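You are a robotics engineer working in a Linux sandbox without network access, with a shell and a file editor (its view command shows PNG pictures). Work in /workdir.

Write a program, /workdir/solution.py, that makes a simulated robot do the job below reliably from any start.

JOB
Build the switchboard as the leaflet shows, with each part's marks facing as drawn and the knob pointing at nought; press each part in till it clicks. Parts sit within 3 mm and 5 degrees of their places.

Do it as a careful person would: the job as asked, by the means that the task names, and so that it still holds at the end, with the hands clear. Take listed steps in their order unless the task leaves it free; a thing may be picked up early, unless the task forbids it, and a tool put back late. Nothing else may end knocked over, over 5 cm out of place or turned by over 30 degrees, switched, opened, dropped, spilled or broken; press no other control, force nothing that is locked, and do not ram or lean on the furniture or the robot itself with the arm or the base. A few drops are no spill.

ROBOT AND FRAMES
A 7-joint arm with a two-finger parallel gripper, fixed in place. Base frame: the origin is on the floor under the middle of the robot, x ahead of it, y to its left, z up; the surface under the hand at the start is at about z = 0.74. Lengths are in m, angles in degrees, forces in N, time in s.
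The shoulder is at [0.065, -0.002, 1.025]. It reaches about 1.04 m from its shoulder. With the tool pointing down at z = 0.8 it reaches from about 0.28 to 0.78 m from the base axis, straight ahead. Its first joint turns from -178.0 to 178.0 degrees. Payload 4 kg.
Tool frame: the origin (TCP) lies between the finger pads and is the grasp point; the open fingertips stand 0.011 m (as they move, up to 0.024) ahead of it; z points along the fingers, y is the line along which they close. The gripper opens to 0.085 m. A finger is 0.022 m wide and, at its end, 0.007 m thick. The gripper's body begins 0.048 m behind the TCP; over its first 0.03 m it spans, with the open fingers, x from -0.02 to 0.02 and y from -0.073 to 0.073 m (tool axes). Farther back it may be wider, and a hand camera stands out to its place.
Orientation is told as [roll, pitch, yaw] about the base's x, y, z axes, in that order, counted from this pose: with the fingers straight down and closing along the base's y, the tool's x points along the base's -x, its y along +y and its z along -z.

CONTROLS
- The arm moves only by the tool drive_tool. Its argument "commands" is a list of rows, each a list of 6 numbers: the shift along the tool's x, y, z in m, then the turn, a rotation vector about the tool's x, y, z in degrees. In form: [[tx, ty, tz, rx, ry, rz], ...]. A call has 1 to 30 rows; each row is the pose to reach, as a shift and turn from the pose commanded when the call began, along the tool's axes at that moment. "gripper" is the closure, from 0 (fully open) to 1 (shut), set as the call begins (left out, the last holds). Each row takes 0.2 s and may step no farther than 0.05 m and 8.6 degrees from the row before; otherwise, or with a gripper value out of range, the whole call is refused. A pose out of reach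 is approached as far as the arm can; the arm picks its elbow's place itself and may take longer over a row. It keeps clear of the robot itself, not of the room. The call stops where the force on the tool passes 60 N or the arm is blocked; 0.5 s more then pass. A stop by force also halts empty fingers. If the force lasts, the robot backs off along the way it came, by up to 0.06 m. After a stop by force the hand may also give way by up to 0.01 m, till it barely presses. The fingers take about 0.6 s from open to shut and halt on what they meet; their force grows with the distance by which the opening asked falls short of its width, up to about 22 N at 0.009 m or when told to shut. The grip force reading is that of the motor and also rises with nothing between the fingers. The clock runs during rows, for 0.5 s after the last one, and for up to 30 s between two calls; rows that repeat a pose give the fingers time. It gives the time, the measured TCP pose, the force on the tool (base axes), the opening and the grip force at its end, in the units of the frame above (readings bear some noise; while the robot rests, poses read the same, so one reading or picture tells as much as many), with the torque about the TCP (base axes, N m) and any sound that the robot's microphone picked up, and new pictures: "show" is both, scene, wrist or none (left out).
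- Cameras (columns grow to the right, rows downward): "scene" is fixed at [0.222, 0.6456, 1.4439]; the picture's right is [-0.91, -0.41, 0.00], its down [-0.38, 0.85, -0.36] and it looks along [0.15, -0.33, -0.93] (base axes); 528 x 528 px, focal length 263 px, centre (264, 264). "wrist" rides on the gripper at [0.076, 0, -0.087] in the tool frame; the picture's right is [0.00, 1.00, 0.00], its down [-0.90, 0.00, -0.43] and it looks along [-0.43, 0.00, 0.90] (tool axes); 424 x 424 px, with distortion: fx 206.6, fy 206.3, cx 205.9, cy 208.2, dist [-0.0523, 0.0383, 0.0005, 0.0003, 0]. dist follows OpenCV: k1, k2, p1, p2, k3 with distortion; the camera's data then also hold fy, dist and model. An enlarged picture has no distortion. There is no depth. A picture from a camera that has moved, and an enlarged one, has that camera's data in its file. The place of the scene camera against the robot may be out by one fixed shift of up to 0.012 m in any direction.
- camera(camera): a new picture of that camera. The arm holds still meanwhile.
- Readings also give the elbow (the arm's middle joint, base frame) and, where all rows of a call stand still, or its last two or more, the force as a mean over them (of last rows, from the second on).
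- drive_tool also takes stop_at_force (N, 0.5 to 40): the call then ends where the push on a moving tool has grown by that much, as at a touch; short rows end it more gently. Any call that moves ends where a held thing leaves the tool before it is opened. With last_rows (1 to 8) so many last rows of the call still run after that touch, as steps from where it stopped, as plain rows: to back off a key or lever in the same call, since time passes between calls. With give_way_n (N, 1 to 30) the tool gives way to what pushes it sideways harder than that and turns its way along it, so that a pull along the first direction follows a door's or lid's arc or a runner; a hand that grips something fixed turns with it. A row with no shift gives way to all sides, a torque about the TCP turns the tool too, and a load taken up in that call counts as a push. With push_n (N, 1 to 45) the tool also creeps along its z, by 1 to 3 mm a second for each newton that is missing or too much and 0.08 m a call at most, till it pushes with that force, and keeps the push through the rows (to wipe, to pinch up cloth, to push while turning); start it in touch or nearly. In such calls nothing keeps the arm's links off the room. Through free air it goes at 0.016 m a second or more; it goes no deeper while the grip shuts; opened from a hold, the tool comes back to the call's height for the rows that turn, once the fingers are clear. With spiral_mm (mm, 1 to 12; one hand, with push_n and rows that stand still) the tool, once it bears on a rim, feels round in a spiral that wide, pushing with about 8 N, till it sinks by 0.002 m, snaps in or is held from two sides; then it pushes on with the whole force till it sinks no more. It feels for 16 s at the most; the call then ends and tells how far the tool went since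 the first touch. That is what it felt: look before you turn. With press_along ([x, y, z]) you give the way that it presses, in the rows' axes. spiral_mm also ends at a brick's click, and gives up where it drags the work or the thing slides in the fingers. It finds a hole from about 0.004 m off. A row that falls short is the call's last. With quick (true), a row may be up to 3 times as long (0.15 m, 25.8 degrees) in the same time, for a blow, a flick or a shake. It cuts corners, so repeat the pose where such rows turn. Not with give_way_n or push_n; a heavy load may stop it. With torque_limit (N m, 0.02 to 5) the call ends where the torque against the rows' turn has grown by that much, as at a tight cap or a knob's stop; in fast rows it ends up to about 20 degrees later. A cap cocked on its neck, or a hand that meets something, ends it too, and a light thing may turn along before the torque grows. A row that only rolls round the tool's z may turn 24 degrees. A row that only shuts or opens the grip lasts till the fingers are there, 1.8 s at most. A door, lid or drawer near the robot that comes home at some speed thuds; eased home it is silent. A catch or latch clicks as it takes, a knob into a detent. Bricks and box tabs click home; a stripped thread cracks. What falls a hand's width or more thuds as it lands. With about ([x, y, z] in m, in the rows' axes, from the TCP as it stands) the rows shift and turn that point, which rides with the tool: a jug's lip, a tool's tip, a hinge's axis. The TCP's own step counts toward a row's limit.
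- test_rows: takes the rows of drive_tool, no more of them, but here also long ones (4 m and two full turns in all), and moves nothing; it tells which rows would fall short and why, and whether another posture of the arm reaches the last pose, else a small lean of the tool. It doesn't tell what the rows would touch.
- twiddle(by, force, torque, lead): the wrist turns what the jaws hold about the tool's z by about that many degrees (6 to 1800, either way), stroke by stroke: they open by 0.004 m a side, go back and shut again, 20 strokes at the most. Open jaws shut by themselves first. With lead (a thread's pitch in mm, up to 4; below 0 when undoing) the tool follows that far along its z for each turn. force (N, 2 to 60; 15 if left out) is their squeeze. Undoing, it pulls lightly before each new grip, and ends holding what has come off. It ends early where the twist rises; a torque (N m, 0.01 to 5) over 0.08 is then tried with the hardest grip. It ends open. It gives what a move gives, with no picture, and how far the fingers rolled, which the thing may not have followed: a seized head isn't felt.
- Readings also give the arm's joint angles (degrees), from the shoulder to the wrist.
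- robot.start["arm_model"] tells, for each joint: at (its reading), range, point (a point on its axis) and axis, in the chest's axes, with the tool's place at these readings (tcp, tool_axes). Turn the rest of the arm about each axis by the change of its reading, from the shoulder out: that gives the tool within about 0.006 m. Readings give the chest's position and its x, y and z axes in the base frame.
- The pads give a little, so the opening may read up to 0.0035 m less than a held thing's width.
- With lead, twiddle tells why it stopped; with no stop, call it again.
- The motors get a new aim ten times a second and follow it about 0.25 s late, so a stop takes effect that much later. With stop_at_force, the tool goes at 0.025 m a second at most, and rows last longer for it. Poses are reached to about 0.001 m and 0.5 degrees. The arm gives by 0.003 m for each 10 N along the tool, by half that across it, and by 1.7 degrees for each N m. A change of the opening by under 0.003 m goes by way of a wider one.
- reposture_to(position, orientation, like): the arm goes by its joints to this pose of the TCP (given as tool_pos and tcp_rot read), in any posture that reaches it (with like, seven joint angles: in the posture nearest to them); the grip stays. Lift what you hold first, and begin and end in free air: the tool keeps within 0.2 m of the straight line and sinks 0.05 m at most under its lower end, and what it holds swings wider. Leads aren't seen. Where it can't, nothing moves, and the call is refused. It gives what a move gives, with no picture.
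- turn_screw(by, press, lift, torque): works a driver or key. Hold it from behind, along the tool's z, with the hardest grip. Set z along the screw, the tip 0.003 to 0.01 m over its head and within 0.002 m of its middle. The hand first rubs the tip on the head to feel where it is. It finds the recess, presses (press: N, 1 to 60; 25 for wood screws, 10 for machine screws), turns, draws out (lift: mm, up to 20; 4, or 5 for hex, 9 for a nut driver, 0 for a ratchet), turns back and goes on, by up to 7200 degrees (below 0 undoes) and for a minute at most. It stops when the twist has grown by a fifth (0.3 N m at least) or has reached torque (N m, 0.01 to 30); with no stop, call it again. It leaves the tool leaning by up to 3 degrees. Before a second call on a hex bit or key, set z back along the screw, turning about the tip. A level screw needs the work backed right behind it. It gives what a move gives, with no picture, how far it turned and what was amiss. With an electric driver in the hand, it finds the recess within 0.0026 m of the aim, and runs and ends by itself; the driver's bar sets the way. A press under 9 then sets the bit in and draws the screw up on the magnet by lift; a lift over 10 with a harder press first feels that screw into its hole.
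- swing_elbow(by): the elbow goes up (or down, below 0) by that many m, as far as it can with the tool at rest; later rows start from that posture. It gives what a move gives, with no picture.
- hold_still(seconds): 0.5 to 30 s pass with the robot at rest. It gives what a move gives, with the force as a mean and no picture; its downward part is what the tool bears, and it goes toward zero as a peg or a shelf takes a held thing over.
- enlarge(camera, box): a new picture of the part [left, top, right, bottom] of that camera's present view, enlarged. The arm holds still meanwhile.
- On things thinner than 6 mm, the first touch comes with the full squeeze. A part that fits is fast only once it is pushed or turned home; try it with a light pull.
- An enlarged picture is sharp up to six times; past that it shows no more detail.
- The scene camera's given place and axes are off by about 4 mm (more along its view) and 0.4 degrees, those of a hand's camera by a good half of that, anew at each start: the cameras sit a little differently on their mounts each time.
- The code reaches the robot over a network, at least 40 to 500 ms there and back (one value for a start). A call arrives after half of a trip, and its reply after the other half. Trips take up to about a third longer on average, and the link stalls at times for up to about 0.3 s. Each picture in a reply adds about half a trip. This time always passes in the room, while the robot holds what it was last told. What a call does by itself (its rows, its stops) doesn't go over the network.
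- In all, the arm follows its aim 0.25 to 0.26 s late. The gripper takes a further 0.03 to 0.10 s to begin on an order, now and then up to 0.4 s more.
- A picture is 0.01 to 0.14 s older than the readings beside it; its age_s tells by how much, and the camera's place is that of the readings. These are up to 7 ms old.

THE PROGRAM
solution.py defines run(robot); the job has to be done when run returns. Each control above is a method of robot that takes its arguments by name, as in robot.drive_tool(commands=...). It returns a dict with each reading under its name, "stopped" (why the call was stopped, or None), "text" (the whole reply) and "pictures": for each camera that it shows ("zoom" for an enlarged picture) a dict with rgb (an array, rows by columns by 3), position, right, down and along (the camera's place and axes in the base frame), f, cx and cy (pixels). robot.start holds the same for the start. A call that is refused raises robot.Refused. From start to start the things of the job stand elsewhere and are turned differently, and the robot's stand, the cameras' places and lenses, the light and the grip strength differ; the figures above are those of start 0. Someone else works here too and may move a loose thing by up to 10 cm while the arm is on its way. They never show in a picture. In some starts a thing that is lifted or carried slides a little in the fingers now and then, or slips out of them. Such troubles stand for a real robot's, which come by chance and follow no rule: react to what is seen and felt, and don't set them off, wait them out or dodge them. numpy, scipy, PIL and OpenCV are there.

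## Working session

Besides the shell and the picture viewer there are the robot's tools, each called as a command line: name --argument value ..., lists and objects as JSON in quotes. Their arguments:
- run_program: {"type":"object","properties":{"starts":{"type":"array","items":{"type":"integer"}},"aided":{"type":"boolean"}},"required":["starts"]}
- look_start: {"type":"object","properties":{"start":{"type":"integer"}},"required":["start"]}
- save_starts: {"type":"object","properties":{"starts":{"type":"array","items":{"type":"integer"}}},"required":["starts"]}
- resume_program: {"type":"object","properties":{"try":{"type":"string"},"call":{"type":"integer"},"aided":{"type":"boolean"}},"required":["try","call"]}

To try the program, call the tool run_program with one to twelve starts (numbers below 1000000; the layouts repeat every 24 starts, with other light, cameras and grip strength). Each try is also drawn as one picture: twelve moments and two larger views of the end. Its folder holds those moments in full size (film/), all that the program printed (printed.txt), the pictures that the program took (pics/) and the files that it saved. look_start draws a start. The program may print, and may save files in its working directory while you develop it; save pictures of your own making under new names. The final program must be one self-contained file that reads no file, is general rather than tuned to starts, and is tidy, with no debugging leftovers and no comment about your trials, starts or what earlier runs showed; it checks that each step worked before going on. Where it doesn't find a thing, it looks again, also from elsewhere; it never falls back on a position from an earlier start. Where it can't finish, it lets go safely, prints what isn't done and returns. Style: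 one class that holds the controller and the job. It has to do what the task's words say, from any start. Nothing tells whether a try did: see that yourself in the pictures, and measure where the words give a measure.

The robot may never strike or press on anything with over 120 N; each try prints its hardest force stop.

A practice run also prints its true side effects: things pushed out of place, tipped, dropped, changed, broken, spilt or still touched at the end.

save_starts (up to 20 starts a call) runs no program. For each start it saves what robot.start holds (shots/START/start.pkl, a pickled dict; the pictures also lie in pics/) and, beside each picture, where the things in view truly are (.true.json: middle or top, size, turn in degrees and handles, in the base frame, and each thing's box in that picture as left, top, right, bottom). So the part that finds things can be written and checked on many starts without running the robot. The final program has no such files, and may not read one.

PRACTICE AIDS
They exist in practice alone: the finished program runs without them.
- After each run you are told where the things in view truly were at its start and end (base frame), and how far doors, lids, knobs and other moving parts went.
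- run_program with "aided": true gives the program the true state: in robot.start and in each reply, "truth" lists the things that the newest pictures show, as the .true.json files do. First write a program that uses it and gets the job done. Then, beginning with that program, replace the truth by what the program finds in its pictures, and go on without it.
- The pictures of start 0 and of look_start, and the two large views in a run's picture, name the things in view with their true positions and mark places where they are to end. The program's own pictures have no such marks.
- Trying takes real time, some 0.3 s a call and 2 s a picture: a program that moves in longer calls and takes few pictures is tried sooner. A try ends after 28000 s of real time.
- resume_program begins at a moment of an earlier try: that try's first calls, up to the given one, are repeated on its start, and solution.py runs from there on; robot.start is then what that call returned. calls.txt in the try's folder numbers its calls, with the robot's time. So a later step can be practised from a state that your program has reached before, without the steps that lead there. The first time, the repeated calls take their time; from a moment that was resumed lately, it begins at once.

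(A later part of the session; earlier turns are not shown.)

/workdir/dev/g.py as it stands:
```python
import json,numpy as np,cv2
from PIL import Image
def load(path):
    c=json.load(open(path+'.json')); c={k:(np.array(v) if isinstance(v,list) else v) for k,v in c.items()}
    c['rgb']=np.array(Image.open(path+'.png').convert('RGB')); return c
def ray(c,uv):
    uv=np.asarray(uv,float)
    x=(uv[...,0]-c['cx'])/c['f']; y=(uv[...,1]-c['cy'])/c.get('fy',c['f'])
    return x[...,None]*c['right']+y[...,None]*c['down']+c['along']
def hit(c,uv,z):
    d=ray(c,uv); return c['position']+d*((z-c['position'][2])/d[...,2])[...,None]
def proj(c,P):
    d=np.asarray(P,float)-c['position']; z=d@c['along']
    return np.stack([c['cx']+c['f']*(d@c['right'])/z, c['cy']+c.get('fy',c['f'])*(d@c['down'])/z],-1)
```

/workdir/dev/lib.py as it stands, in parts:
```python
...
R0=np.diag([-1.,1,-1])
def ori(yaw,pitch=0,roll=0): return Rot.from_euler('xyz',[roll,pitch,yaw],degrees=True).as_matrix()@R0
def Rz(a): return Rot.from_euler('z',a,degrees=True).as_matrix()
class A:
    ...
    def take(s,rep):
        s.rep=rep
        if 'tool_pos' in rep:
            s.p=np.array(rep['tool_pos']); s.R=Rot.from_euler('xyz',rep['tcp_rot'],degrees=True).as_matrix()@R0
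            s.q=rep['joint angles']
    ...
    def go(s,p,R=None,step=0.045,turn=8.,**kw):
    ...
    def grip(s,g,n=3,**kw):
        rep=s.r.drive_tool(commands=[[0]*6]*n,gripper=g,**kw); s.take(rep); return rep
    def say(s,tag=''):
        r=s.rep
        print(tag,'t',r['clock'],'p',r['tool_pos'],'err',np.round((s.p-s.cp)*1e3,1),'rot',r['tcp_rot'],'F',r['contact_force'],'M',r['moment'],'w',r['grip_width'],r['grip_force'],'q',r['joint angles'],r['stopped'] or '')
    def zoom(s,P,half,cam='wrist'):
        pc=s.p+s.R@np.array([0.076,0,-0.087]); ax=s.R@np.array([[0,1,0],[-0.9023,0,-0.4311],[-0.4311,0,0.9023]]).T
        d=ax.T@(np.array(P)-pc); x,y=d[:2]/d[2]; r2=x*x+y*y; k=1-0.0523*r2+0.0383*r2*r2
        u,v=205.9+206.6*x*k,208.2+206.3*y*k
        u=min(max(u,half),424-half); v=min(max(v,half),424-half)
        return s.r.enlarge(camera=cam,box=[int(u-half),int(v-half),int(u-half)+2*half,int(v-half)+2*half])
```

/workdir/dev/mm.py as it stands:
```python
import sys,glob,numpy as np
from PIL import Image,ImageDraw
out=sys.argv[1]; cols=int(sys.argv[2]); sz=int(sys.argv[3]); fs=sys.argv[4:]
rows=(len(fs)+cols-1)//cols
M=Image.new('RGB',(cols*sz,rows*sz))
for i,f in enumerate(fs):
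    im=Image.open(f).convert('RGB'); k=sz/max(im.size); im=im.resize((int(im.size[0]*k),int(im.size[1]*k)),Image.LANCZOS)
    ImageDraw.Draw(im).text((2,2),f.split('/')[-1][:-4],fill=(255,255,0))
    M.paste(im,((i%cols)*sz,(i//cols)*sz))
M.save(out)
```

View /workdir/dev/a.png

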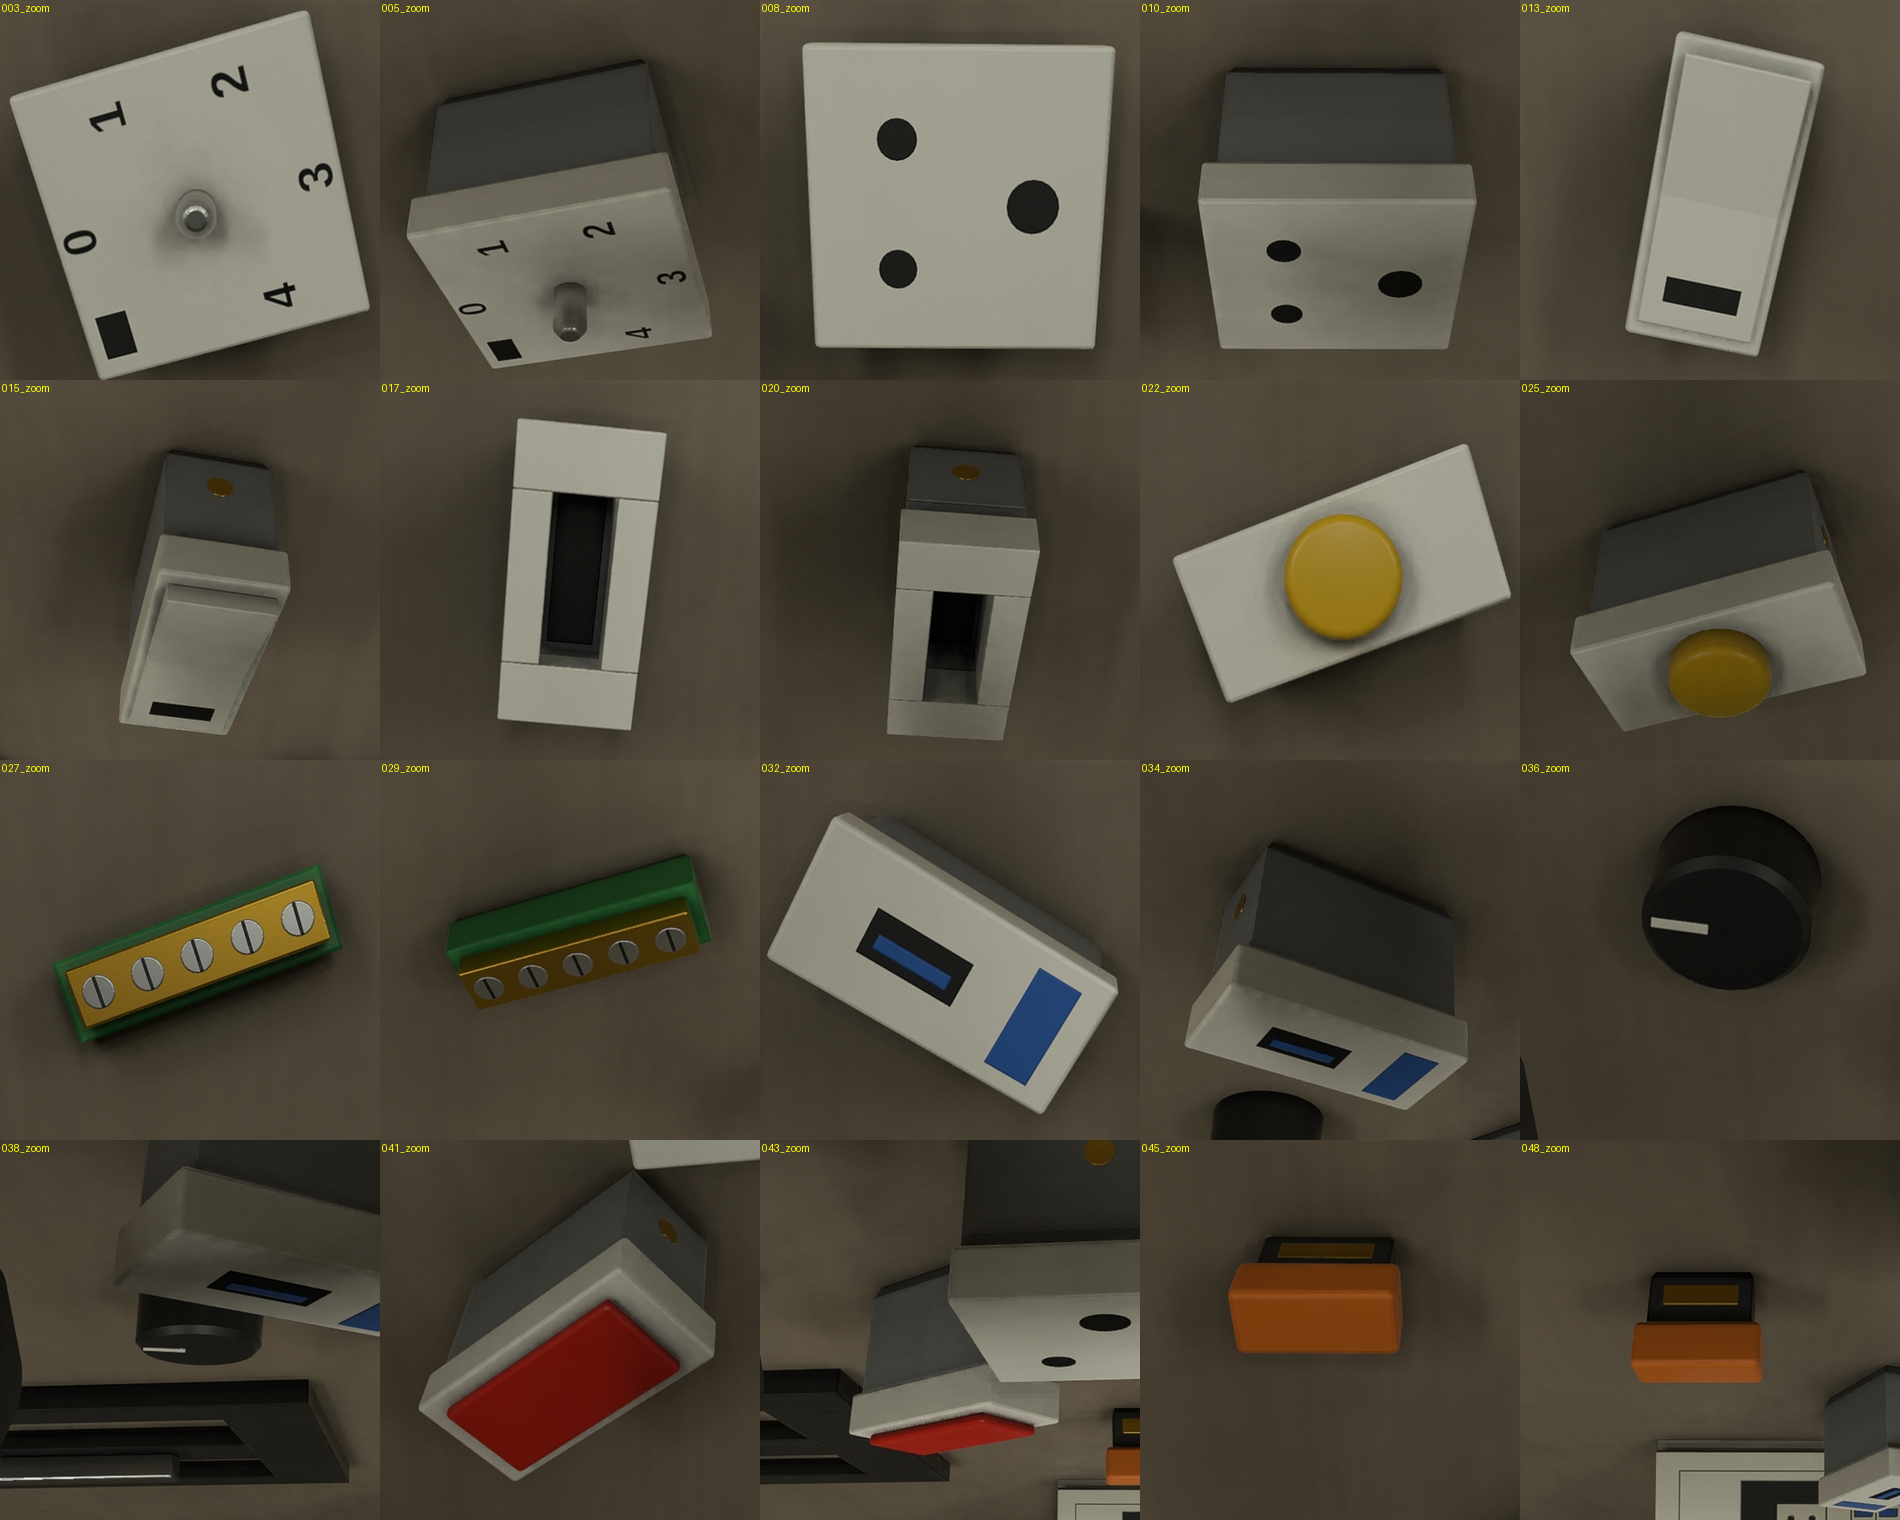

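```bash
cd /workdir; cat > dev/summ2.py <<'E'
import pickle,numpy as np,json,collections,cv2
def rect(c,s,yaw):
    a=np.radians(yaw); R=np.array([[np.cos(a),-np.sin(a)],[np.sin(a),np.cos(a)]])
    return np.array(c[:2])+np.array([[1,1],[-1,1],[-1,-1],[1,-1]])*np.array(s[:2])/2@R.T
def dist(A,B):
    def d(P,Q):
        m=9
        for p in P:
            m=min(m,-cv2.pointPolygonTest((Q*1000).astype('f4'),tuple(p*1000),True))
        return m
    return min(d(A,B),d(B,A)) 
def dist(A,B):
    f=lambda P,Q:min(-cv2.pointPolygonTest((Q*1000).astype('f4'),tuple(p*1000),True) for p in P)
    return min(f(A,B),f(B,A))
for s in range(24):
    d=pickle.load(open(f'shots/{s}/start.pkl','rb'))
    th=json.load(open(f'shots/{s}/pics/000_scene.true.json'))['things']
    far=[(t['name'].split()[0],round(float(np.hypot(t['centre'][0]-0.06,t['centre'][1])),3)) for t in th]
    fr=[t for t in th if t['name']=='grid frame'][0]
    az=np.degrees(np.arctan2(fr['centre'][1],fr['centre'][0]-0.06))
    gaps=[]
    for t in th:
        if t is fr: continue
        g=min(dist(rect(t['centre'],t['size'],t['yaw']),rect(u['centre'],u['size'],u['yaw'])) for u in th if u is not t)
        gaps.append(g)
    print(s,len(th),'min r %.2f'%min(f[1] for f in far),[f for f in far if f[1]>0.70],'frame rel %d'%((fr['yaw']-az)%180),'gaps',np.round(sorted(gaps)[:6:2]))
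E
python3 dev/summ2.py
```

```text
0 16 min r 0.44 [('grid', 0.835), ('rocker', 0.717), ('bell', 0.792), ('usb', 0.829), ('socket', 0.744)] frame rel 69 gaps [26. 28. 34.]
1 16 min r 0.37 [('grid', 0.739), ('socket', 0.797)] frame rel 67 gaps [18. 20. 22.]
2 16 min r 0.33 [('green', 0.824), ('grid', 0.77), ('socket', 0.73), ('usb', 0.716)] frame rel 160 gaps [16. 26. 43.]
3 16 min r 0.30 [('green', 0.734), ('blue', 0.731), ('grid', 0.748), ('socket', 0.797)] frame rel 83 gaps [20. 22. 34.]
4 16 min r 0.33 [('grid', 0.844), ('bell', 0.733)] frame rel 178 gaps [33. 34. 43.]
5 16 min r 0.34 [('grid', 0.768), ('socket', 0.759)] frame rel 59 gaps [28. 37. 40.]
6 16 min r 0.31 [('green', 0.739), ('grid', 0.809)] frame rel 176 gaps [22. 30. 35.]
7 16 min r 0.36 [('grid', 0.704), ('socket', 0.757)] frame rel 81 gaps [21. 27. 33.]
8 16 min r 0.32 [('blue', 0.726), ('grid', 0.749), ('fan', 0.758), ('usb', 0.783)] frame rel 68 gaps [34. 40. 48.]
9 16 min r 0.34 [('grid', 0.816), ('bell', 0.711), ('usb', 0.748), ('usb', 0.741)] frame rel 70 gaps [16. 27. 38.]
10 16 min r 0.32 [('grid', 0.747), ('usb', 0.814)] frame rel 73 gaps [16. 16. 21.]
11 16 min r 0.41 [('grid', 0.799), ('red', 0.707), ('usb', 0.772)] frame rel 76 gaps [21. 27. 41.]
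12 16 min r 0.33 [('grid', 0.745), ('usb', 0.795), ('usb', 0.758)] frame rel 94 gaps [19. 20. 27.]
13 16 min r 0.36 [('grid', 0.788), ('fan', 0.709), ('red', 0.753)] frame rel 64 gaps [21. 25. 29.]
14 16 min r 0.33 [('green', 0.731), ('blue', 0.764), ('grid', 0.791), ('fan', 0.732), ('bell', 0.796)] frame rel 66 gaps [27. 32. 36.]
15 16 min r 0.32 [('grid', 0.741), ('red', 0.76), ('bell', 0.711)] frame rel 64 gaps [22. 28. 29.]
16 16 min r 0.27 [('grid', 0.786), ('red', 0.788)] frame rel 70 gaps [21. 30. 35.]
17 16 min r 0.31 [('blue', 0.729), ('grid', 0.769)] frame rel 62 gaps [16. 28. 41.]
18 16 min r 0.42 [('grid', 0.807), ('bell', 0.73), ('socket', 0.756)] frame rel 57 gaps [17. 20. 24.]
19 16 min r 0.30 [('blue', 0.771), ('grid', 0.841), ('fuse', 0.786), ('bell', 0.707)] frame rel 71 gaps [20. 30. 31.]
20 16 min r 0.41 [('grid', 0.826), ('rocker', 0.708), ('usb', 0.876)] frame rel 76 gaps [25. 31. 33.]
21 16 min r 0.37 [('grid', 0.784), ('fuse', 0.76)] frame rel 84 gaps [20. 22. 23.]
22 16 min r 0.43 [('grid', 0.818), ('rocker', 0.722), ('fan', 0.73), ('red', 0.82), ('socket', 0.736)] frame rel 74 gaps [24. 32. 34.]
23 16 min r 0.39 [('blue', 0.753), ('grid', 0.849), ('bell', 0.73), ('usb', 0.701)] frame rel 57 gaps [24. 26. 31.]
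```

```bash
cd /workdir
cat >> dev/lib.py <<'E'
class Kin:
    def __init__(s,start):
        m=start['arm_model']; s.q0=np.radians(m['at']); s.lim=np.radians(m['range'])
        C=np.array(start['chest axes']).T; c=np.array(start['chest position'])
        s.pt=np.array(m['point'])@C.T+c; ax=np.array(m['axis'])@C.T; s.ax=ax/np.linalg.norm(ax,axis=1)[:,None]
        s.p0=C@np.array(m['tcp'])+c; s.R0=Rot.from_matrix(C@np.array(m['tool_axes']).T).as_matrix()
    def fk(s,q):
        R=np.eye(3); t=np.zeros(3); P=[];W=[]
        for i in range(7):
            P.append(R@s.pt[i]+t); W.append(R@s.ax[i])
            Ri=cv2.Rodrigues(s.ax[i]*(q[i]-s.q0[i]))[0]
            t=t+R@(s.pt[i]-Ri@s.pt[i]); R=R@Ri
        p=R@s.p0+t; P=np.array(P); W=np.array(W)
        return p,R@s.R0,np.vstack([np.cross(W,p-P).T,W.T])
    def ik(s,p,R):
        az=np.arctan2(p[1],p[0]-s.pt[0][0]); yaw=np.arctan2(-R[1,0],-R[0,0])
        q=np.array([az,0.8,0,1.2,0,1.1,(az+np.pi-yaw+np.pi)%(2*np.pi)-np.pi])
        q[6]*=s.sg
        for it in range(60):
            pp,RR,J=s.fk(q); e=np.r_[p-pp,0.3*cv2.Rodrigues(R@RR.T)[0].ravel()]
            if np.linalg.norm(e)<1e-4: return np.degrees(q)
            J[3:]*=0.3; J[:,2]=0
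            dq=J.T@np.linalg.solve(J@J.T+1e-4*np.eye(6),e); q=q+dq*min(1,0.4/abs(dq).max())
            q[:6]=np.clip(q[:6],s.lim[:6,0],s.lim[:6,1])
        return None
    sg=-1
E
cat > dev/t.py <<'E'
exec(open('dev/lib.py').read())
d=pickle.load(open('shots/10/start.pkl','rb')); k=Kin(d)
print(k.fk(np.radians([-37.5, 82.9, -100.8, 43.4, 93.9, 94.0, 173.9]))[0], k.fk(np.radians([22.9, 60.3, -32.1, 48.8, 28.3, 77.1, 132.9]))[0])
for yaw in (180,90,-90,135,30):
    print(yaw,np.round(k.ik(np.array([0.6,0,0.8]),ori(yaw)),1))
for x in (0.25,0.3,0.7,0.75,0.77,0.78,0.79):
    q=k.ik(np.array([x,0,0.78]),ori(180)); print(x,q if q is None else np.round(q,1))
E
python3 dev/t.py
```

```text
[ 0.73262225 -0.23093233  0.85157789] [0.60106702 0.36359715 0.85821386]
180 [-0.1 46.1  0.  85.   0.  48.9  0.1]
90 [ -0.1  46.2   0.   85.    0.   48.9 -89.9]
-90 [-0.1 46.1  0.  85.   0.  48.9 90.1]
135 [ -0.1  46.2   0.   85.    0.   48.9 -44.9]
30 [-1.000e-01  4.620e+01  0.000e+00  8.500e+01  0.000e+00  4.890e+01
 -1.499e+02]
0.25 None
0.3 [ -0.3  26.9   0.  144.    0.    9.1   0.3]
0.7 [-0.1 59.6  0.  58.5  0.  61.9  0.1]
0.75 [-0.1 67.9  0.  39.4  0.  72.7  0.1]
0.77 [-0.1 72.7  0.  28.4  0.  78.9  0.1]
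0.78 [-0.1 75.9  0.  21.1  0.  83.   0.1]
0.79 [-0.1 81.1  0.   9.   0.  89.9  0.1]
```

```bash
cd /workdir; python3 -c "
import sys; sys.path.insert(0,'dev')
from g import *
c=load('shots/10/pics/000_scene')
print(hit(c,[[346,265],[411,283],[407,320],[334,299],[375,291]],0.745))
"
cat >> dev/lib.py <<'E'
CAM=np.array([0.076,0,-0.087])
def posture(a,k,p,R):
    q=k.ik(np.array(p),R)
    e=Rot.from_matrix(R@R0.T).as_euler('xyz',degrees=True)
    rep=a.r.reposture_to(position=[float(x) for x in p],orientation=[float(x) for x in e],like=[float(x) for x in q]); a.take(rep); a.cp=np.array(p,float); a.cR=R
def camgo(a,c,R): a.go(np.array(c)-R@CAM,R)
E
cat > dev/e1.py <<'E'
def run(robot):
    a=A(robot); k=Kin(robot.start)
    posture(a,k,[0.55,-0.087,0.95],ori(180)); a.say('post')
    B=np.array([0.65,-0.087,0.76])
    for yaw in (180,90,270):
        R=ori(yaw)
        if yaw==270: a.go(a.cp,ori(180))
        camgo(a,B+[0,0,0.27]+Rz(yaw)@[-0.03,0,0],R); a.say('box')
        a.zoom(B,115)
    a.go(a.cp,ori(180))
    camgo(a,B+[0.06,0,0.22],ori(180)); a.say()
    a.zoom(B+[-0.07,0.11,0.02],36); a.zoom(B+[-0.02,0.047,-0.02],36); a.zoom(B+[-0.02,-0.047,-0.02],36); a.zoom(B+[-0.07,-0.11,0.02],36)
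    a.go([0.6,0.1,0.98],ori(200))
    F=np.array([0.767,0.242,0.745])
    camgo(a,F+[0.02,0,0.25],ori(182)); a.say('frame'); a.zoom(F,110)
    camgo(a,F+[0.02,0,0.14],ori(182)); a.say(); a.zoom(F+[0,0,0],60); a.zoom(F+[-0.04,-0.08,0],50); a.zoom(F+[-0.04,0.0,0],36)
    a.go([0.6,0.242,0.95],ori(182))
    a.go([0.58,0.242,0.90],ori(92)); a.go([0.62,0.242,0.83],ori(45,-30)); a.say(); robot.camera(camera='wrist'); a.zoom(F+[-0.07,0.0,0],36); a.zoom(F+[-0.07,-0.11,0],36);a.zoom(F+[-0.07,0.11,0],36)
    a.go([0.58,0.242,0.95],ori(92)); a.go([0.6,0,0.98],ori(180))
    C=np.array([0.757,-0.455,0.745])
    camgo(a,C+[0.0,0,0.25],ori(160)); a.say('cover'); a.zoom(C,115)
    camgo(a,C+[0.0,0,0.16],ori(160)); a.say('cover'); a.zoom(C,70); a.zoom(C+[-0.04,0.08,0],45)
E
cat dev/lib.py dev/e1.py > solution.py
```

```text
[[ 0.86033778 -0.34971018  0.745     ]
 [ 0.8992048  -0.58272995  0.745     ]
 [ 0.72070893 -0.60578059  0.745     ]
 [ 0.67282662 -0.37704335  0.745     ]
 [ 0.78756623 -0.48424147  0.745     ]]
```

```bash
cd /workdir; python3 - <<'E'
s=open('dev/e1.py').read()
s=s[:s.index("    C=np.array")]+'''    C=np.array([0.787,-0.484,0.745]); R=Rz(-34)@Rot.from_euler('y',-35,degrees=True).as_matrix()@ori(180)
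    camgo(a,C+[-0.02,0.01,0.26],R); a.say('cover'); a.zoom(C,115)
    camgo(a,C+[-0.04,0.03,0.18],R); a.say('cover'); a.zoom(C,70); a.zoom(C+[-0.07,0.1,0],45)
    R=Rz(-34)@Rot.from_euler('y',-35,degrees=True).as_matrix()@ori(90)
    a.go([0.62,-0.37,0.87],R); a.say(); a.zoom(C,70); a.zoom(C+[-0.07,0.1,0],36)
'''
open('dev/e1.py','w').write(s)
E
cat dev/lib.py dev/e1.py > solution.py
```

```text
(no output)
```

run_program --starts '[10]'

```text
start 10: the program ran to its end; ended at 52 s after 38 calls; force stops 0; side effects: none; picture: runs/008_start10/film.png
truly, at the start (base frame, m): green earth terminal middle [0.433, -0.25, 0.748], turned 109.0 degrees; blue neutral terminal middle [0.425, -0.333, 0.748], turned 34.0 degrees; grid frame middle [0.767, 0.242, 0.745], turned 92.0 degrees; socket module middle [0.559, 0.232, 0.757], turned -1.0 degrees; rocker switch middle [0.552, 0.127, 0.759], turned -92.0 degrees; rocker switch middle [0.593, 0.173, 0.759], turned -102.0 degrees; fan regulator middle [0.552, 0.361, 0.762], turned -165.0 degrees; rocker switch middle [0.577, 0.079, 0.759], turned 62.0 degrees; rocker switch middle [0.447, 0.192, 0.759], turned -102.0 degrees; fuse module middle [0.37, -0.074, 0.757], turned 85.0 degrees; red indicator middle [0.624, -0.32, 0.759], turned 39.0 degrees; bell push middle [0.469, -0.173, 0.76], turned 20.0 degrees; usb module middle [0.843, -0.221, 0.757], turned 61.0 degrees; usb module middle [0.518, -0.362, 0.757], turned 148.0 degrees; rocker switch middle [0.375, 0.02, 0.759], turned -147.0 degrees; socket module middle [0.561, -0.286, 0.757], turned 95.0 degrees
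truly, at the end (base frame, m): green earth terminal middle [0.433, -0.25, 0.748], turned 109.0 degrees; blue neutral terminal middle [0.425, -0.333, 0.748], turned 34.0 degrees; grid frame middle [0.767, 0.242, 0.745], turned 92.0 degrees; socket module middle [0.559, 0.232, 0.757], turned -1.0 degrees; rocker switch middle [0.552, 0.127, 0.759], turned -92.0 degrees; rocker switch middle [0.593, 0.173, 0.759], turned -102.0 degrees; fan regulator middle [0.552, 0.361, 0.762], turned -165.0 degrees; rocker switch middle [0.577, 0.079, 0.759], turned 62.0 degrees; rocker switch middle [0.447, 0.192, 0.759], turned -102.0 degrees; fuse module middle [0.37, -0.074, 0.757], turned 85.0 degrees; red indicator middle [0.624, -0.32, 0.759], turned 39.0 degrees; bell push middle [0.469, -0.173, 0.76], turned 20.0 degrees; usb module middle [0.843, -0.221, 0.757], turned 61.0 degrees; usb module middle [0.518, -0.362, 0.757], turned 148.0 degrees; rocker switch middle [0.375, 0.02, 0.759], turned -147.0 degrees; socket module middle [0.561, -0.286, 0.757], turned 95.0 degrees
post t 7.3 p [0.5501, -0.0873, 0.9493] err [ 0.1 -0.3 -0.7] rot [-0.1, -0.1, 179.9] F [-1.1, -0.4, 0.9] M [0.02, -0.03, -0.01] w 0.0849 0.1 q [-9.7, 30.2, 0.8, 84.1, -0.5, 65.8, 10.6] 
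box t 8.3 p [0.6027, -0.0864, 0.9409] err [-1.3  0.6 -2.1] rot [0.0, -0.2, 180.0] F [0.5, 0.2, -0.3] M [0.02, 0.01, 0.03] w 0.0849 0.0 q [-8.6, 37.4, 1.0, 72.8, -0.7, 70.1, 9.7] 
box t 11.6 p [0.651, -0.0405, 0.9439] err [1.  0.5 0.9] rot [0.0, -0.1, 89.9] F [0.0, 0.0, -0.2] M [0.02, 0.01, -0.03] w 0.0849 0.0 q [6.1, 43.9, 22.1, 61.9, -15.7, 76.9, -76.2] 
box t 17.9 p [0.6489, -0.1332, 0.9414] err [-1.1 -0.2 -1.6] rot [-0.1, -0.1, -89.7] F [-0.6, -0.4, -0.1] M [0.06, 0.0, -0.01] w 0.0849 0.0 q [-21.0, 46.6, -18.9, 57.5, 14.0, 77.9, 95.0] 
 t 22.8 p [0.6361, -0.0877, 0.8906] err [ 2.1 -0.7 -2.4] rot [0.0, 0.0, -179.9] F [0.2, 0.0, 0.2] M [0.0, 0.01, 0.04] w 0.0849 0.0 q [-8.3, 44.4, 0.9, 69.1, -0.7, 66.5, 9.4] 
frame t 26.8 p [0.7116, 0.2388, 0.9092] err [ 0.6 -0.5  1.2] rot [0.2, -0.1, -178.2] F [0.1, 0.1, 0.0] M [0.04, 0.06, 0.02] w 0.0849 0.1 q [20.1, 64.8, 0.5, 22.5, -0.4, 92.8, -18.1] 
 t 28.9 p [0.7136, 0.2397, 0.7997] err [2.6 0.4 1.7] rot [-0.1, 0.0, -178.1] F [0.4, 0.1, 0.0] M [-0.01, -0.01, 0.01] w 0.0849 0.0 q [20.1, 68.0, 0.3, 35.5, -0.4, 76.5, -18.0] 
 t 37.0 p [0.6194, 0.2416, 0.8298] err [-0.6 -0.4 -0.2] rot [0.3, -29.9, 44.7] F [-0.1, 0.1, 0.3] M [0.0, -0.02, 0.0] w 0.0849 0.1 q [19.0, 40.6, 4.2, 101.0, -56.3, 20.2, -101.0] 
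cover t 46.0 p [0.7583, -0.4659, 0.8885] err [ 1.5  1.2 -1.6] rot [0.3, 34.9, 146.2] F [0.5, -0.5, 0.0] M [-0.02, -0.01, -0.03] w 0.0849 0.0 q [-30.7, 59.5, 8.2, 48.4, -10.0, 37.6, 4.9] 
cover t 47.9 p [0.7377, -0.4464, 0.808] err [ 0.9  0.7 -2.1] rot [0.4, 35.0, 146.3] F [-1.0, -0.3, -0.6] M [-0.01, -0.02, 0.0] w 0.0849 0.1 q [-30.4, 60.9, 6.4, 61.3, -10.6, 23.2, 6.4] 
 t 51.3 p [0.6194, -0.3691, 0.8704] err [-0.6  0.9  0.4] rot [-35.1, -0.1, 56.0] F [1.3, -0.3, 0.3] M [-0.06, 0.04, -0.05] w 0.0849 0.1 q [-22.8, 40.6, 16.8, 95.7, -47.1, 13.5, -48.7]
```

```bash
cd /workdir; python3 dev/mm.py dev/a.png 5 400 runs/008_start10/pics/*zoom.png runs/008_start10/pics/0[1-9]*wrist.png
```

```text
(no output)
```

View /workdir/dev/a.png

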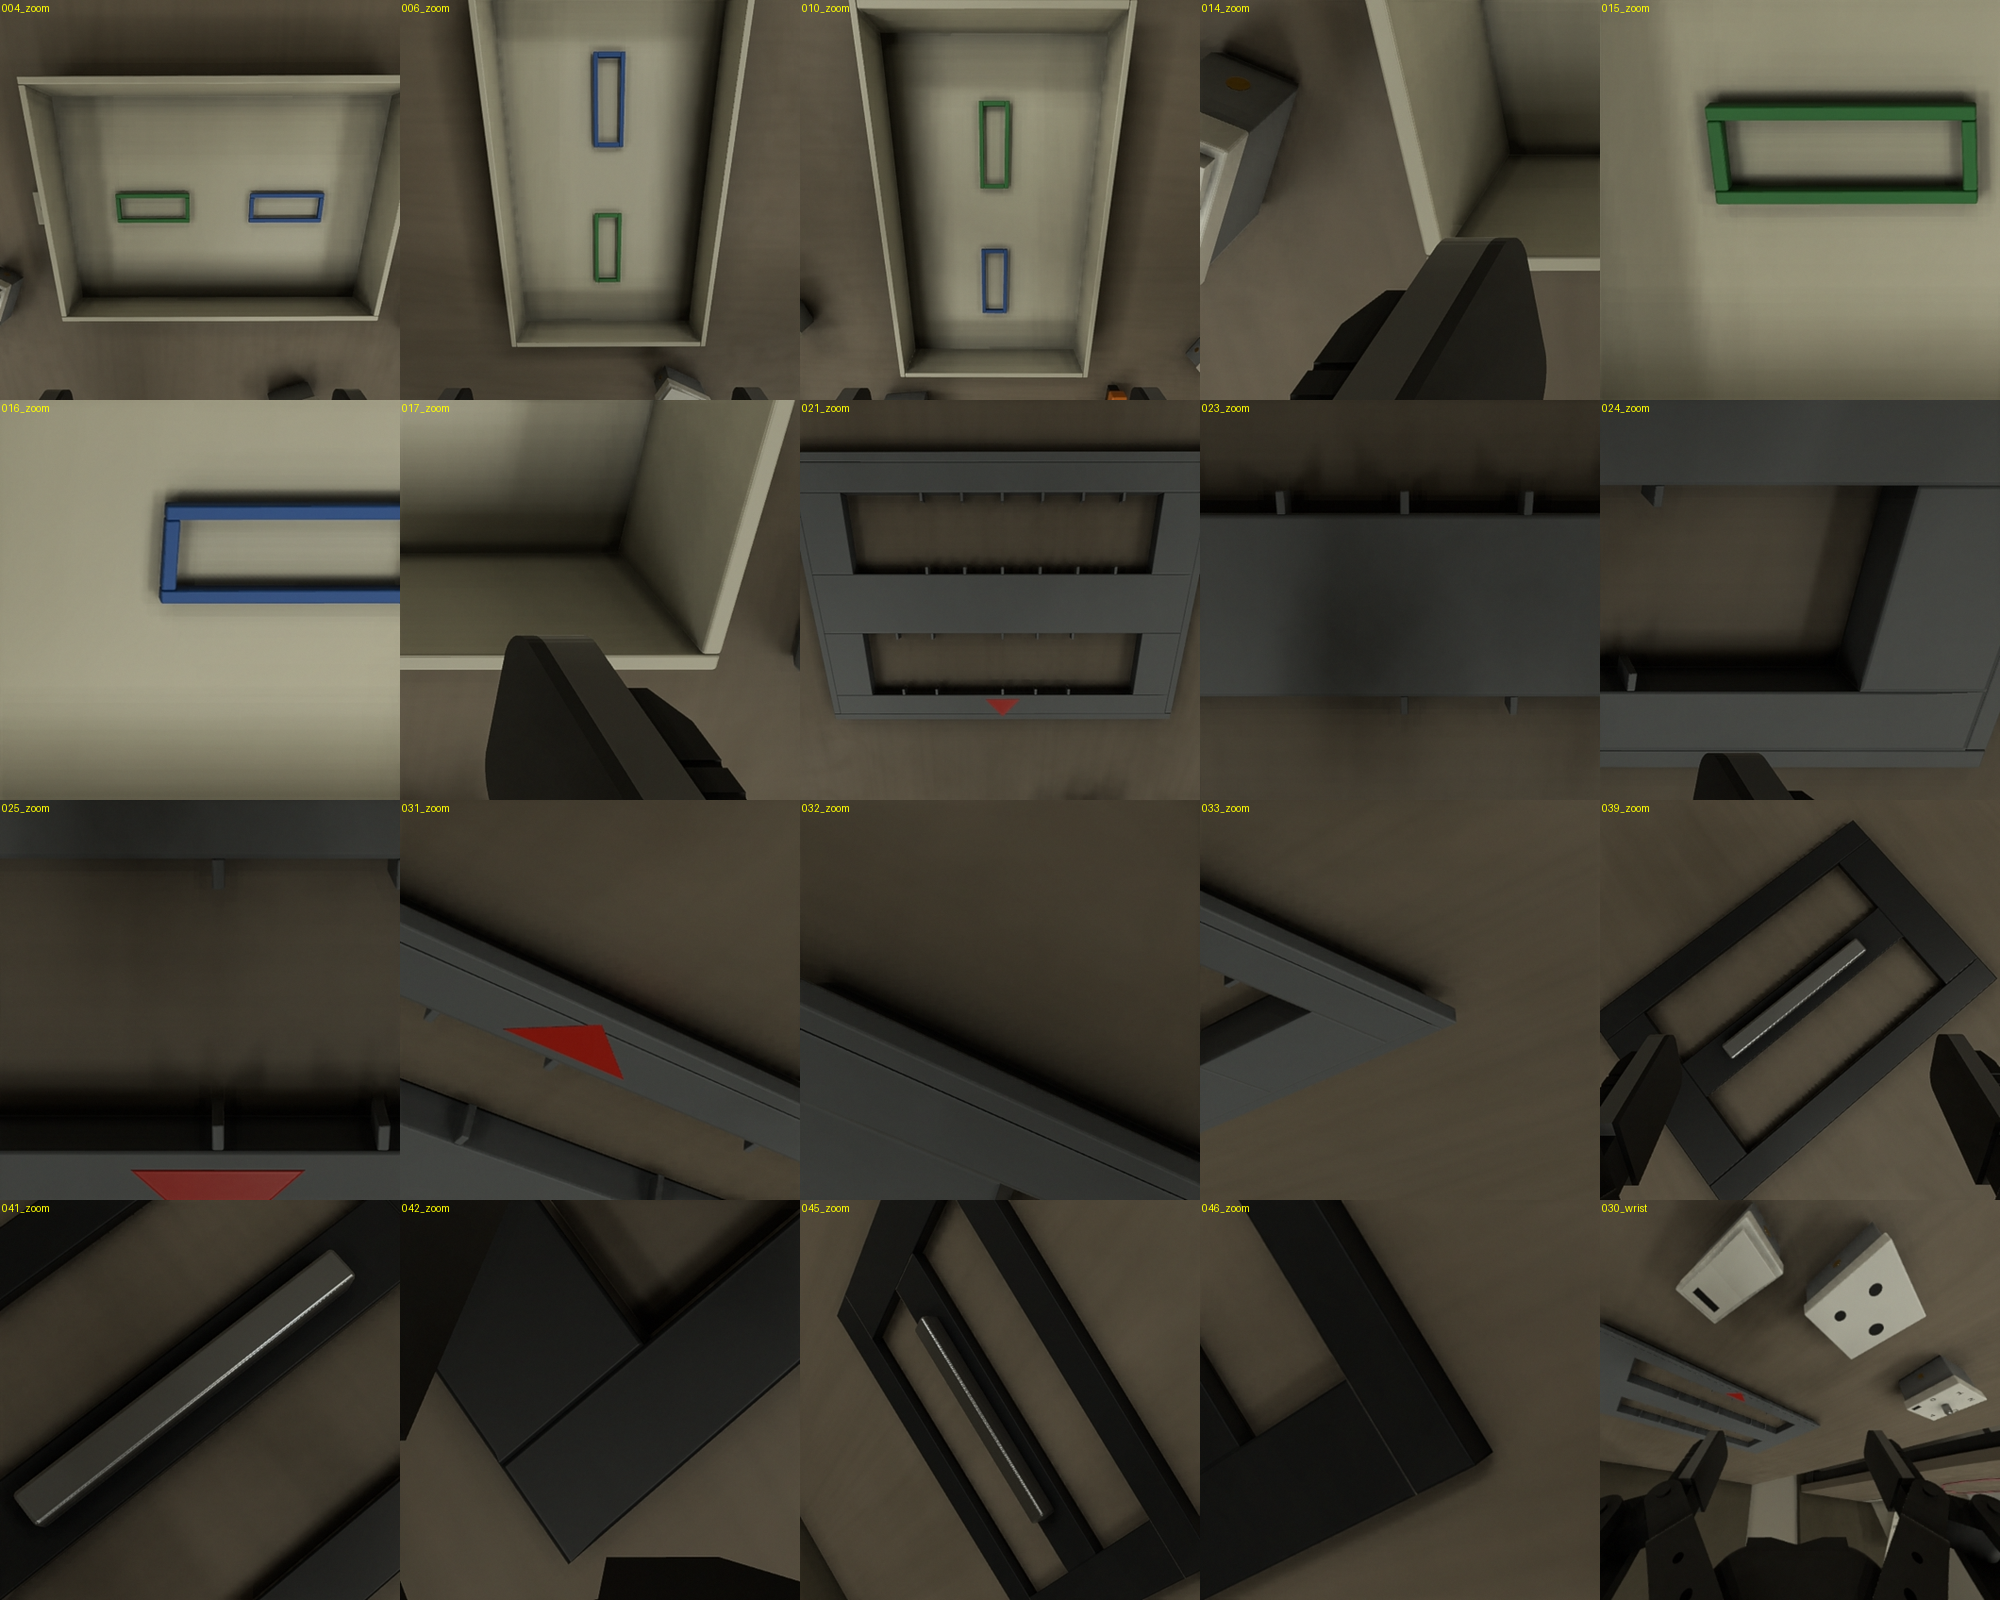

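```bash
cd /workdir; cat >> dev/g.py <<'E'
def ortho(c,o,yaw,z,hx,hy,res):
    a=np.radians(yaw); ex=np.array([np.cos(a),np.sin(a)]); ey=np.array([-np.sin(a),np.cos(a)])
    X,Y=np.meshgrid(np.arange(-hx,hx+1e-9,res),-np.arange(-hy,hy+1e-9,res))
    P=np.dstack([o[0]+X*ex[0]+Y*ey[0],o[1]+X*ex[1]+Y*ey[1],np.full_like(X,z)])
    uv=proj(c,P).astype('f4')
    return cv2.remap(c['rgb'],uv[...,0],uv[...,1],cv2.INTER_CUBIC)
def prof(im,res,h,axis,lo,hi,thr=3):
    g=im.astype(float).sum(2)/3
    if axis==0: p=g[lo:hi].mean(0)
    else: p=g[:,lo:hi].mean(1)
    d=np.gradient(cv2.GaussianBlur(p[None],(0,0),1.0)[0]); a=abs(d)
    out=[]
    for i in range(1,len(a)-1):
        if a[i]>thr and a[i]>=a[i-1] and a[i]>a[i+1]:
            x=i+0.5*(a[i-1]-a[i+1])/(a[i-1]-2*a[i]+a[i+1]); x=(x*res-h)*1e3
            out.append((round(float(x if axis==0 else -x),1),round(float(d[i]),1)))
    return out
E
cat > dev/t.py <<'E'
import sys; sys.path.insert(0,'dev')
from g import *
P='runs/008_start10/pics/'
res=0.0004
ims=[]
for n in ('004','006','010'):
    c=load(P+n+'_zoom')
    im=ortho(c,[0.65,-0.0935],-90,0.78,0.14,0.1,res); ims.append(im)
    print(n,'rim x',prof(im,res,0.14,0,150,200),'y',prof(im,res,0.1,1,330,370))
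    im=ortho(c,[0.65,-0.0935],-90,0.748,0.14,0.1,res)
    print(n,'seat x',prof(im,res,0.14,0,245,255),'y',prof(im,res,0.1,1,220,250))
c=load(P+'021_zoom'); im=ortho(c,[0.767,0.242],92,0.75,0.14,0.1,res); ims.append(im)
print('frame x',prof(im,res,0.14,0,140,180,1),'y',prof(im,res,0.1,1,160,200,1))
print(prof(im,res,0.14,0,111,114,1))
c=load(P+'039_zoom'); im=ortho(c,[0.786,-0.486],-107,0.75,0.14,0.1,res); ims.append(im)
c=load(P+'045_zoom'); im=ortho(c,[0.786,-0.486],-107,0.75,0.14,0.1,res); ims.append(im)
Image.fromarray(np.clip(np.vstack([np.hstack(ims[:3]),np.hstack(ims[3:])])*1.6,0,255).astype('u1')).resize((1578,752)).save('dev/a.png')
E
python3 dev/t.py
```

```text
004 rim x [(-135.1, 6.3), (-114.0, 22.6), (-110.3, -9.6), (106.3, -6.7), (120.3, -7.4)] y [(71.6, 29.6), (67.5, -4.8), (-65.5, 5.5), (-81.6, 18.3), (-85.2, -19.8)]
004 seat x [(-132.1, 15.0), (-127.6, 8.4), (-123.5, -9.2), (-70.7, -12.9), (-68.4, -4.8), (-67.0, 9.9), (-18.5, -6.1), (-15.4, 15.9), (-11.5, 4.3), (26.7, -4.3), (29.6, -14.7), (31.0, 3.3), (33.3, 7.6), (79.1, -4.4), (81.4, -13.3), (82.8, 9.4), (85.4, 14.2), (121.0, -8.0)] y [(77.0, 26.3), (72.6, -5.4), (6.9, -15.7), (4.1, 6.5), (1.5, 14.2), (-11.2, -10.8), (-12.6, -6.3), (-14.0, 6.9), (-16.3, 16.8), (-77.5, 5.3), (-95.8, 15.1), (-99.4, -11.1)]
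006 rim x [(-115.6, 20.0), (-111.9, -5.8), (100.4, -35.2)] y [(72.5, 32.1), (68.3, -6.3), (-68.7, 8.1), (-71.4, 3.3), (-80.6, 20.7), (-84.2, -22.9)]
006 seat x [(-133.2, 18.0), (-128.6, -4.0), (-71.6, -13.7), (-69.1, -6.5), (-67.4, 14.7), (-22.0, -3.0), (-19.3, -7.6), (-15.7, 17.0), (-12.5, 4.4), (26.1, -5.1), (29.2, -11.7), (32.5, 9.3), (78.4, -5.4), (80.9, -12.1), (82.1, 8.8), (84.6, 12.5), (87.3, 4.1), (110.3, -36.9)] y [(81.5, 28.7), (78.3, 3.1), (76.9, -6.1), (6.6, -15.8), (4.3, 5.4), (1.9, 14.3), (-11.3, -14.8), (-13.8, 4.8), (-16.2, 15.3), (-77.7, 7.3), (-91.2, 19.8), (-95.2, -23.5)]
010 rim x [(-113.0, 45.2), (-109.5, -12.3), (-101.1, -3.4), (-98.5, 3.7), (103.1, -3.2), (126.4, 11.3), (130.4, -21.2)] y [(73.5, 28.8), (69.4, -5.8), (-68.1, 8.5), (-79.7, 16.2), (-83.2, -21.4)]
010 seat x [(-122.8, 48.0), (-118.8, -13.7), (-109.2, -3.4), (-106.7, 5.7), (-72.9, -4.8), (-70.6, -12.1), (-68.1, -4.4), (-66.9, 8.7), (-64.4, 5.5), (-21.3, -3.9), (-18.7, -6.5), (-15.1, 11.4), (-12.1, 3.6), (26.0, -3.6), (29.5, -14.6), (31.0, 6.2), (33.3, 7.7), (81.3, -18.4), (83.1, 11.9), (85.8, 11.5), (118.5, -3.1)] y [(83.1, 30.5), (79.9, 3.3), (78.5, -7.1), (7.9, -13.9), (5.0, 3.4), (2.6, 15.0), (-10.0, -12.7), (-11.6, -3.7), (-12.9, 5.0), (-15.2, 17.7), (-76.8, 8.7), (-89.8, 19.6), (-93.8, -22.9)]
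frame x [(-132.7, 7.5), (-122.8, -1.4), (-121.4, -1.2), (-119.7, 6.9), (-116.1, -3.9), (-114.8, 3.9), (-90.8, -13.5), (-87.3, 5.1), (-84.9, 1.2), (-78.8, 1.6), (80.9, -2.2), (86.2, -3.6), (89.9, 13.4), (113.7, -3.7), (115.0, 3.6), (118.6, -6.0), (121.7, 1.1), (135.2, -7.6)] y [(77.7, 4.0), (74.3, -2.6), (73.0, 2.7), (59.8, -17.2), (52.5, 4.3), (49.6, 2.3), (18.2, 5.6), (-16.1, -14.0), (-21.2, 3.4), (-23.0, 2.8), (-50.9, -1.1), (-52.8, -2.2), (-57.6, 10.0), (-70.6, -3.6), (-71.7, 4.5), (-75.7, -15.8), (-79.2, 4.2), (-96.9, -17.6)]
[(-136.3, 22.6), (-123.5, -1.6), (-121.8, -1.0), (-119.7, 6.2), (-116.1, -4.4), (-114.8, 4.6), (-90.8, -14.8), (-88.9, -2.9), (-46.7, 4.9), (-45.2, -1.9), (-43.8, -2.9), (-33.3, -1.0), (-24.0, 5.5), (-22.2, -3.7), (-1.2, 7.9), (0.4, -7.9), (44.3, 7.6), (46.0, -9.5), (65.0, 2.5), (67.1, 8.2), (68.7, -10.1), (88.1, 2.9), (89.9, 15.1), (113.8, -3.6), (115.1, 3.7), (118.7, -5.4), (122.4, 1.1), (124.3, 1.1), (139.2, -24.2)]
```

View /workdir/dev/a.png

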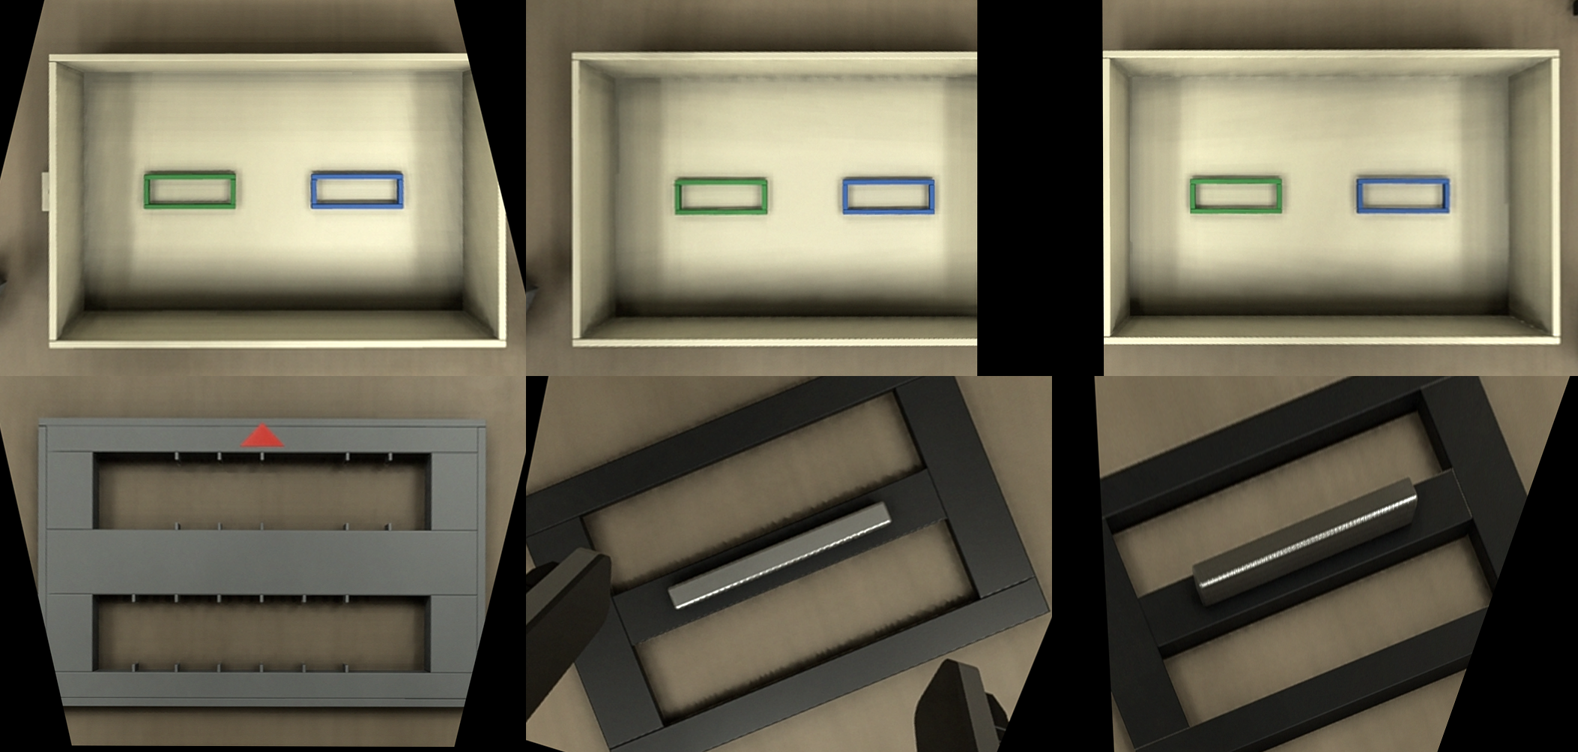

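```bash
cd /workdir
cat > dev/e1.py <<'E'
import os,time
def aim(a,B,yaw,tilt,dist,off=20):
    R=Rz(yaw)@Rot.from_euler('y',tilt,degrees=True).as_matrix()@R0
    d=R@np.array([-np.sin(np.radians(off)),0,np.cos(np.radians(off))])
    camgo(a,B-d*dist,R)
def run(robot):
    print(os.getcwd(),os.path.exists('/workdir/dev/lib.py'),time.time())
    a=A(robot); k=Kin(robot.start)
    posture(a,k,[0.55,-0.087,0.95],ori(180))
    B=np.array([0.644,-0.0865,0.77])
    for yaw,tilt,dist in ((180,0,0.3),(180,20,0.24),(180,-15,0.25),(90,0,0.3),(90,20,0.28),(180,0,0.22),(270,0,0.3),(270,20,0.28)):
        aim(a,B,yaw,tilt,dist,12); a.go(a.cp); 
        a.zoom(B,int(31/dist))
    a.go([0.5,-0.05,0.9],ori(180)); 
    def e(tag): print(tag,np.round((a.p-a.cp)*1e3,1),a.rep['tcp_rot'])
    for T in ([0.48,-0.0,0.8],[0.5,0.02,0.8],[0.46,0.0,0.78]):
        a.go(T); e('go')
        a.go(T); e('again')
        a.take(robot.hold_still(seconds=2)); e('2s')
        for i in range(3):
            a.go(a.cp+(np.array(T)-a.p)); print('corr',np.round((a.p-T)*1e3,1))
    for g in (0,0.3,0.45,0.6,0.75,1.0):
        a.grip(g); a.go([0.48,0,0.775]); r=a.go([0.48,0,0.74],stop_at_force=4,step=0.005)
        print(g,r['grip_width'],r['grip_force'],r['tool_pos'],r['contact_force'],r['stopped'])
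        a.go([0.48,0,0.78])
    print(r['text'],time.time())
E
cat dev/lib.py dev/e1.py > solution.py
```

```text
(no output)
```

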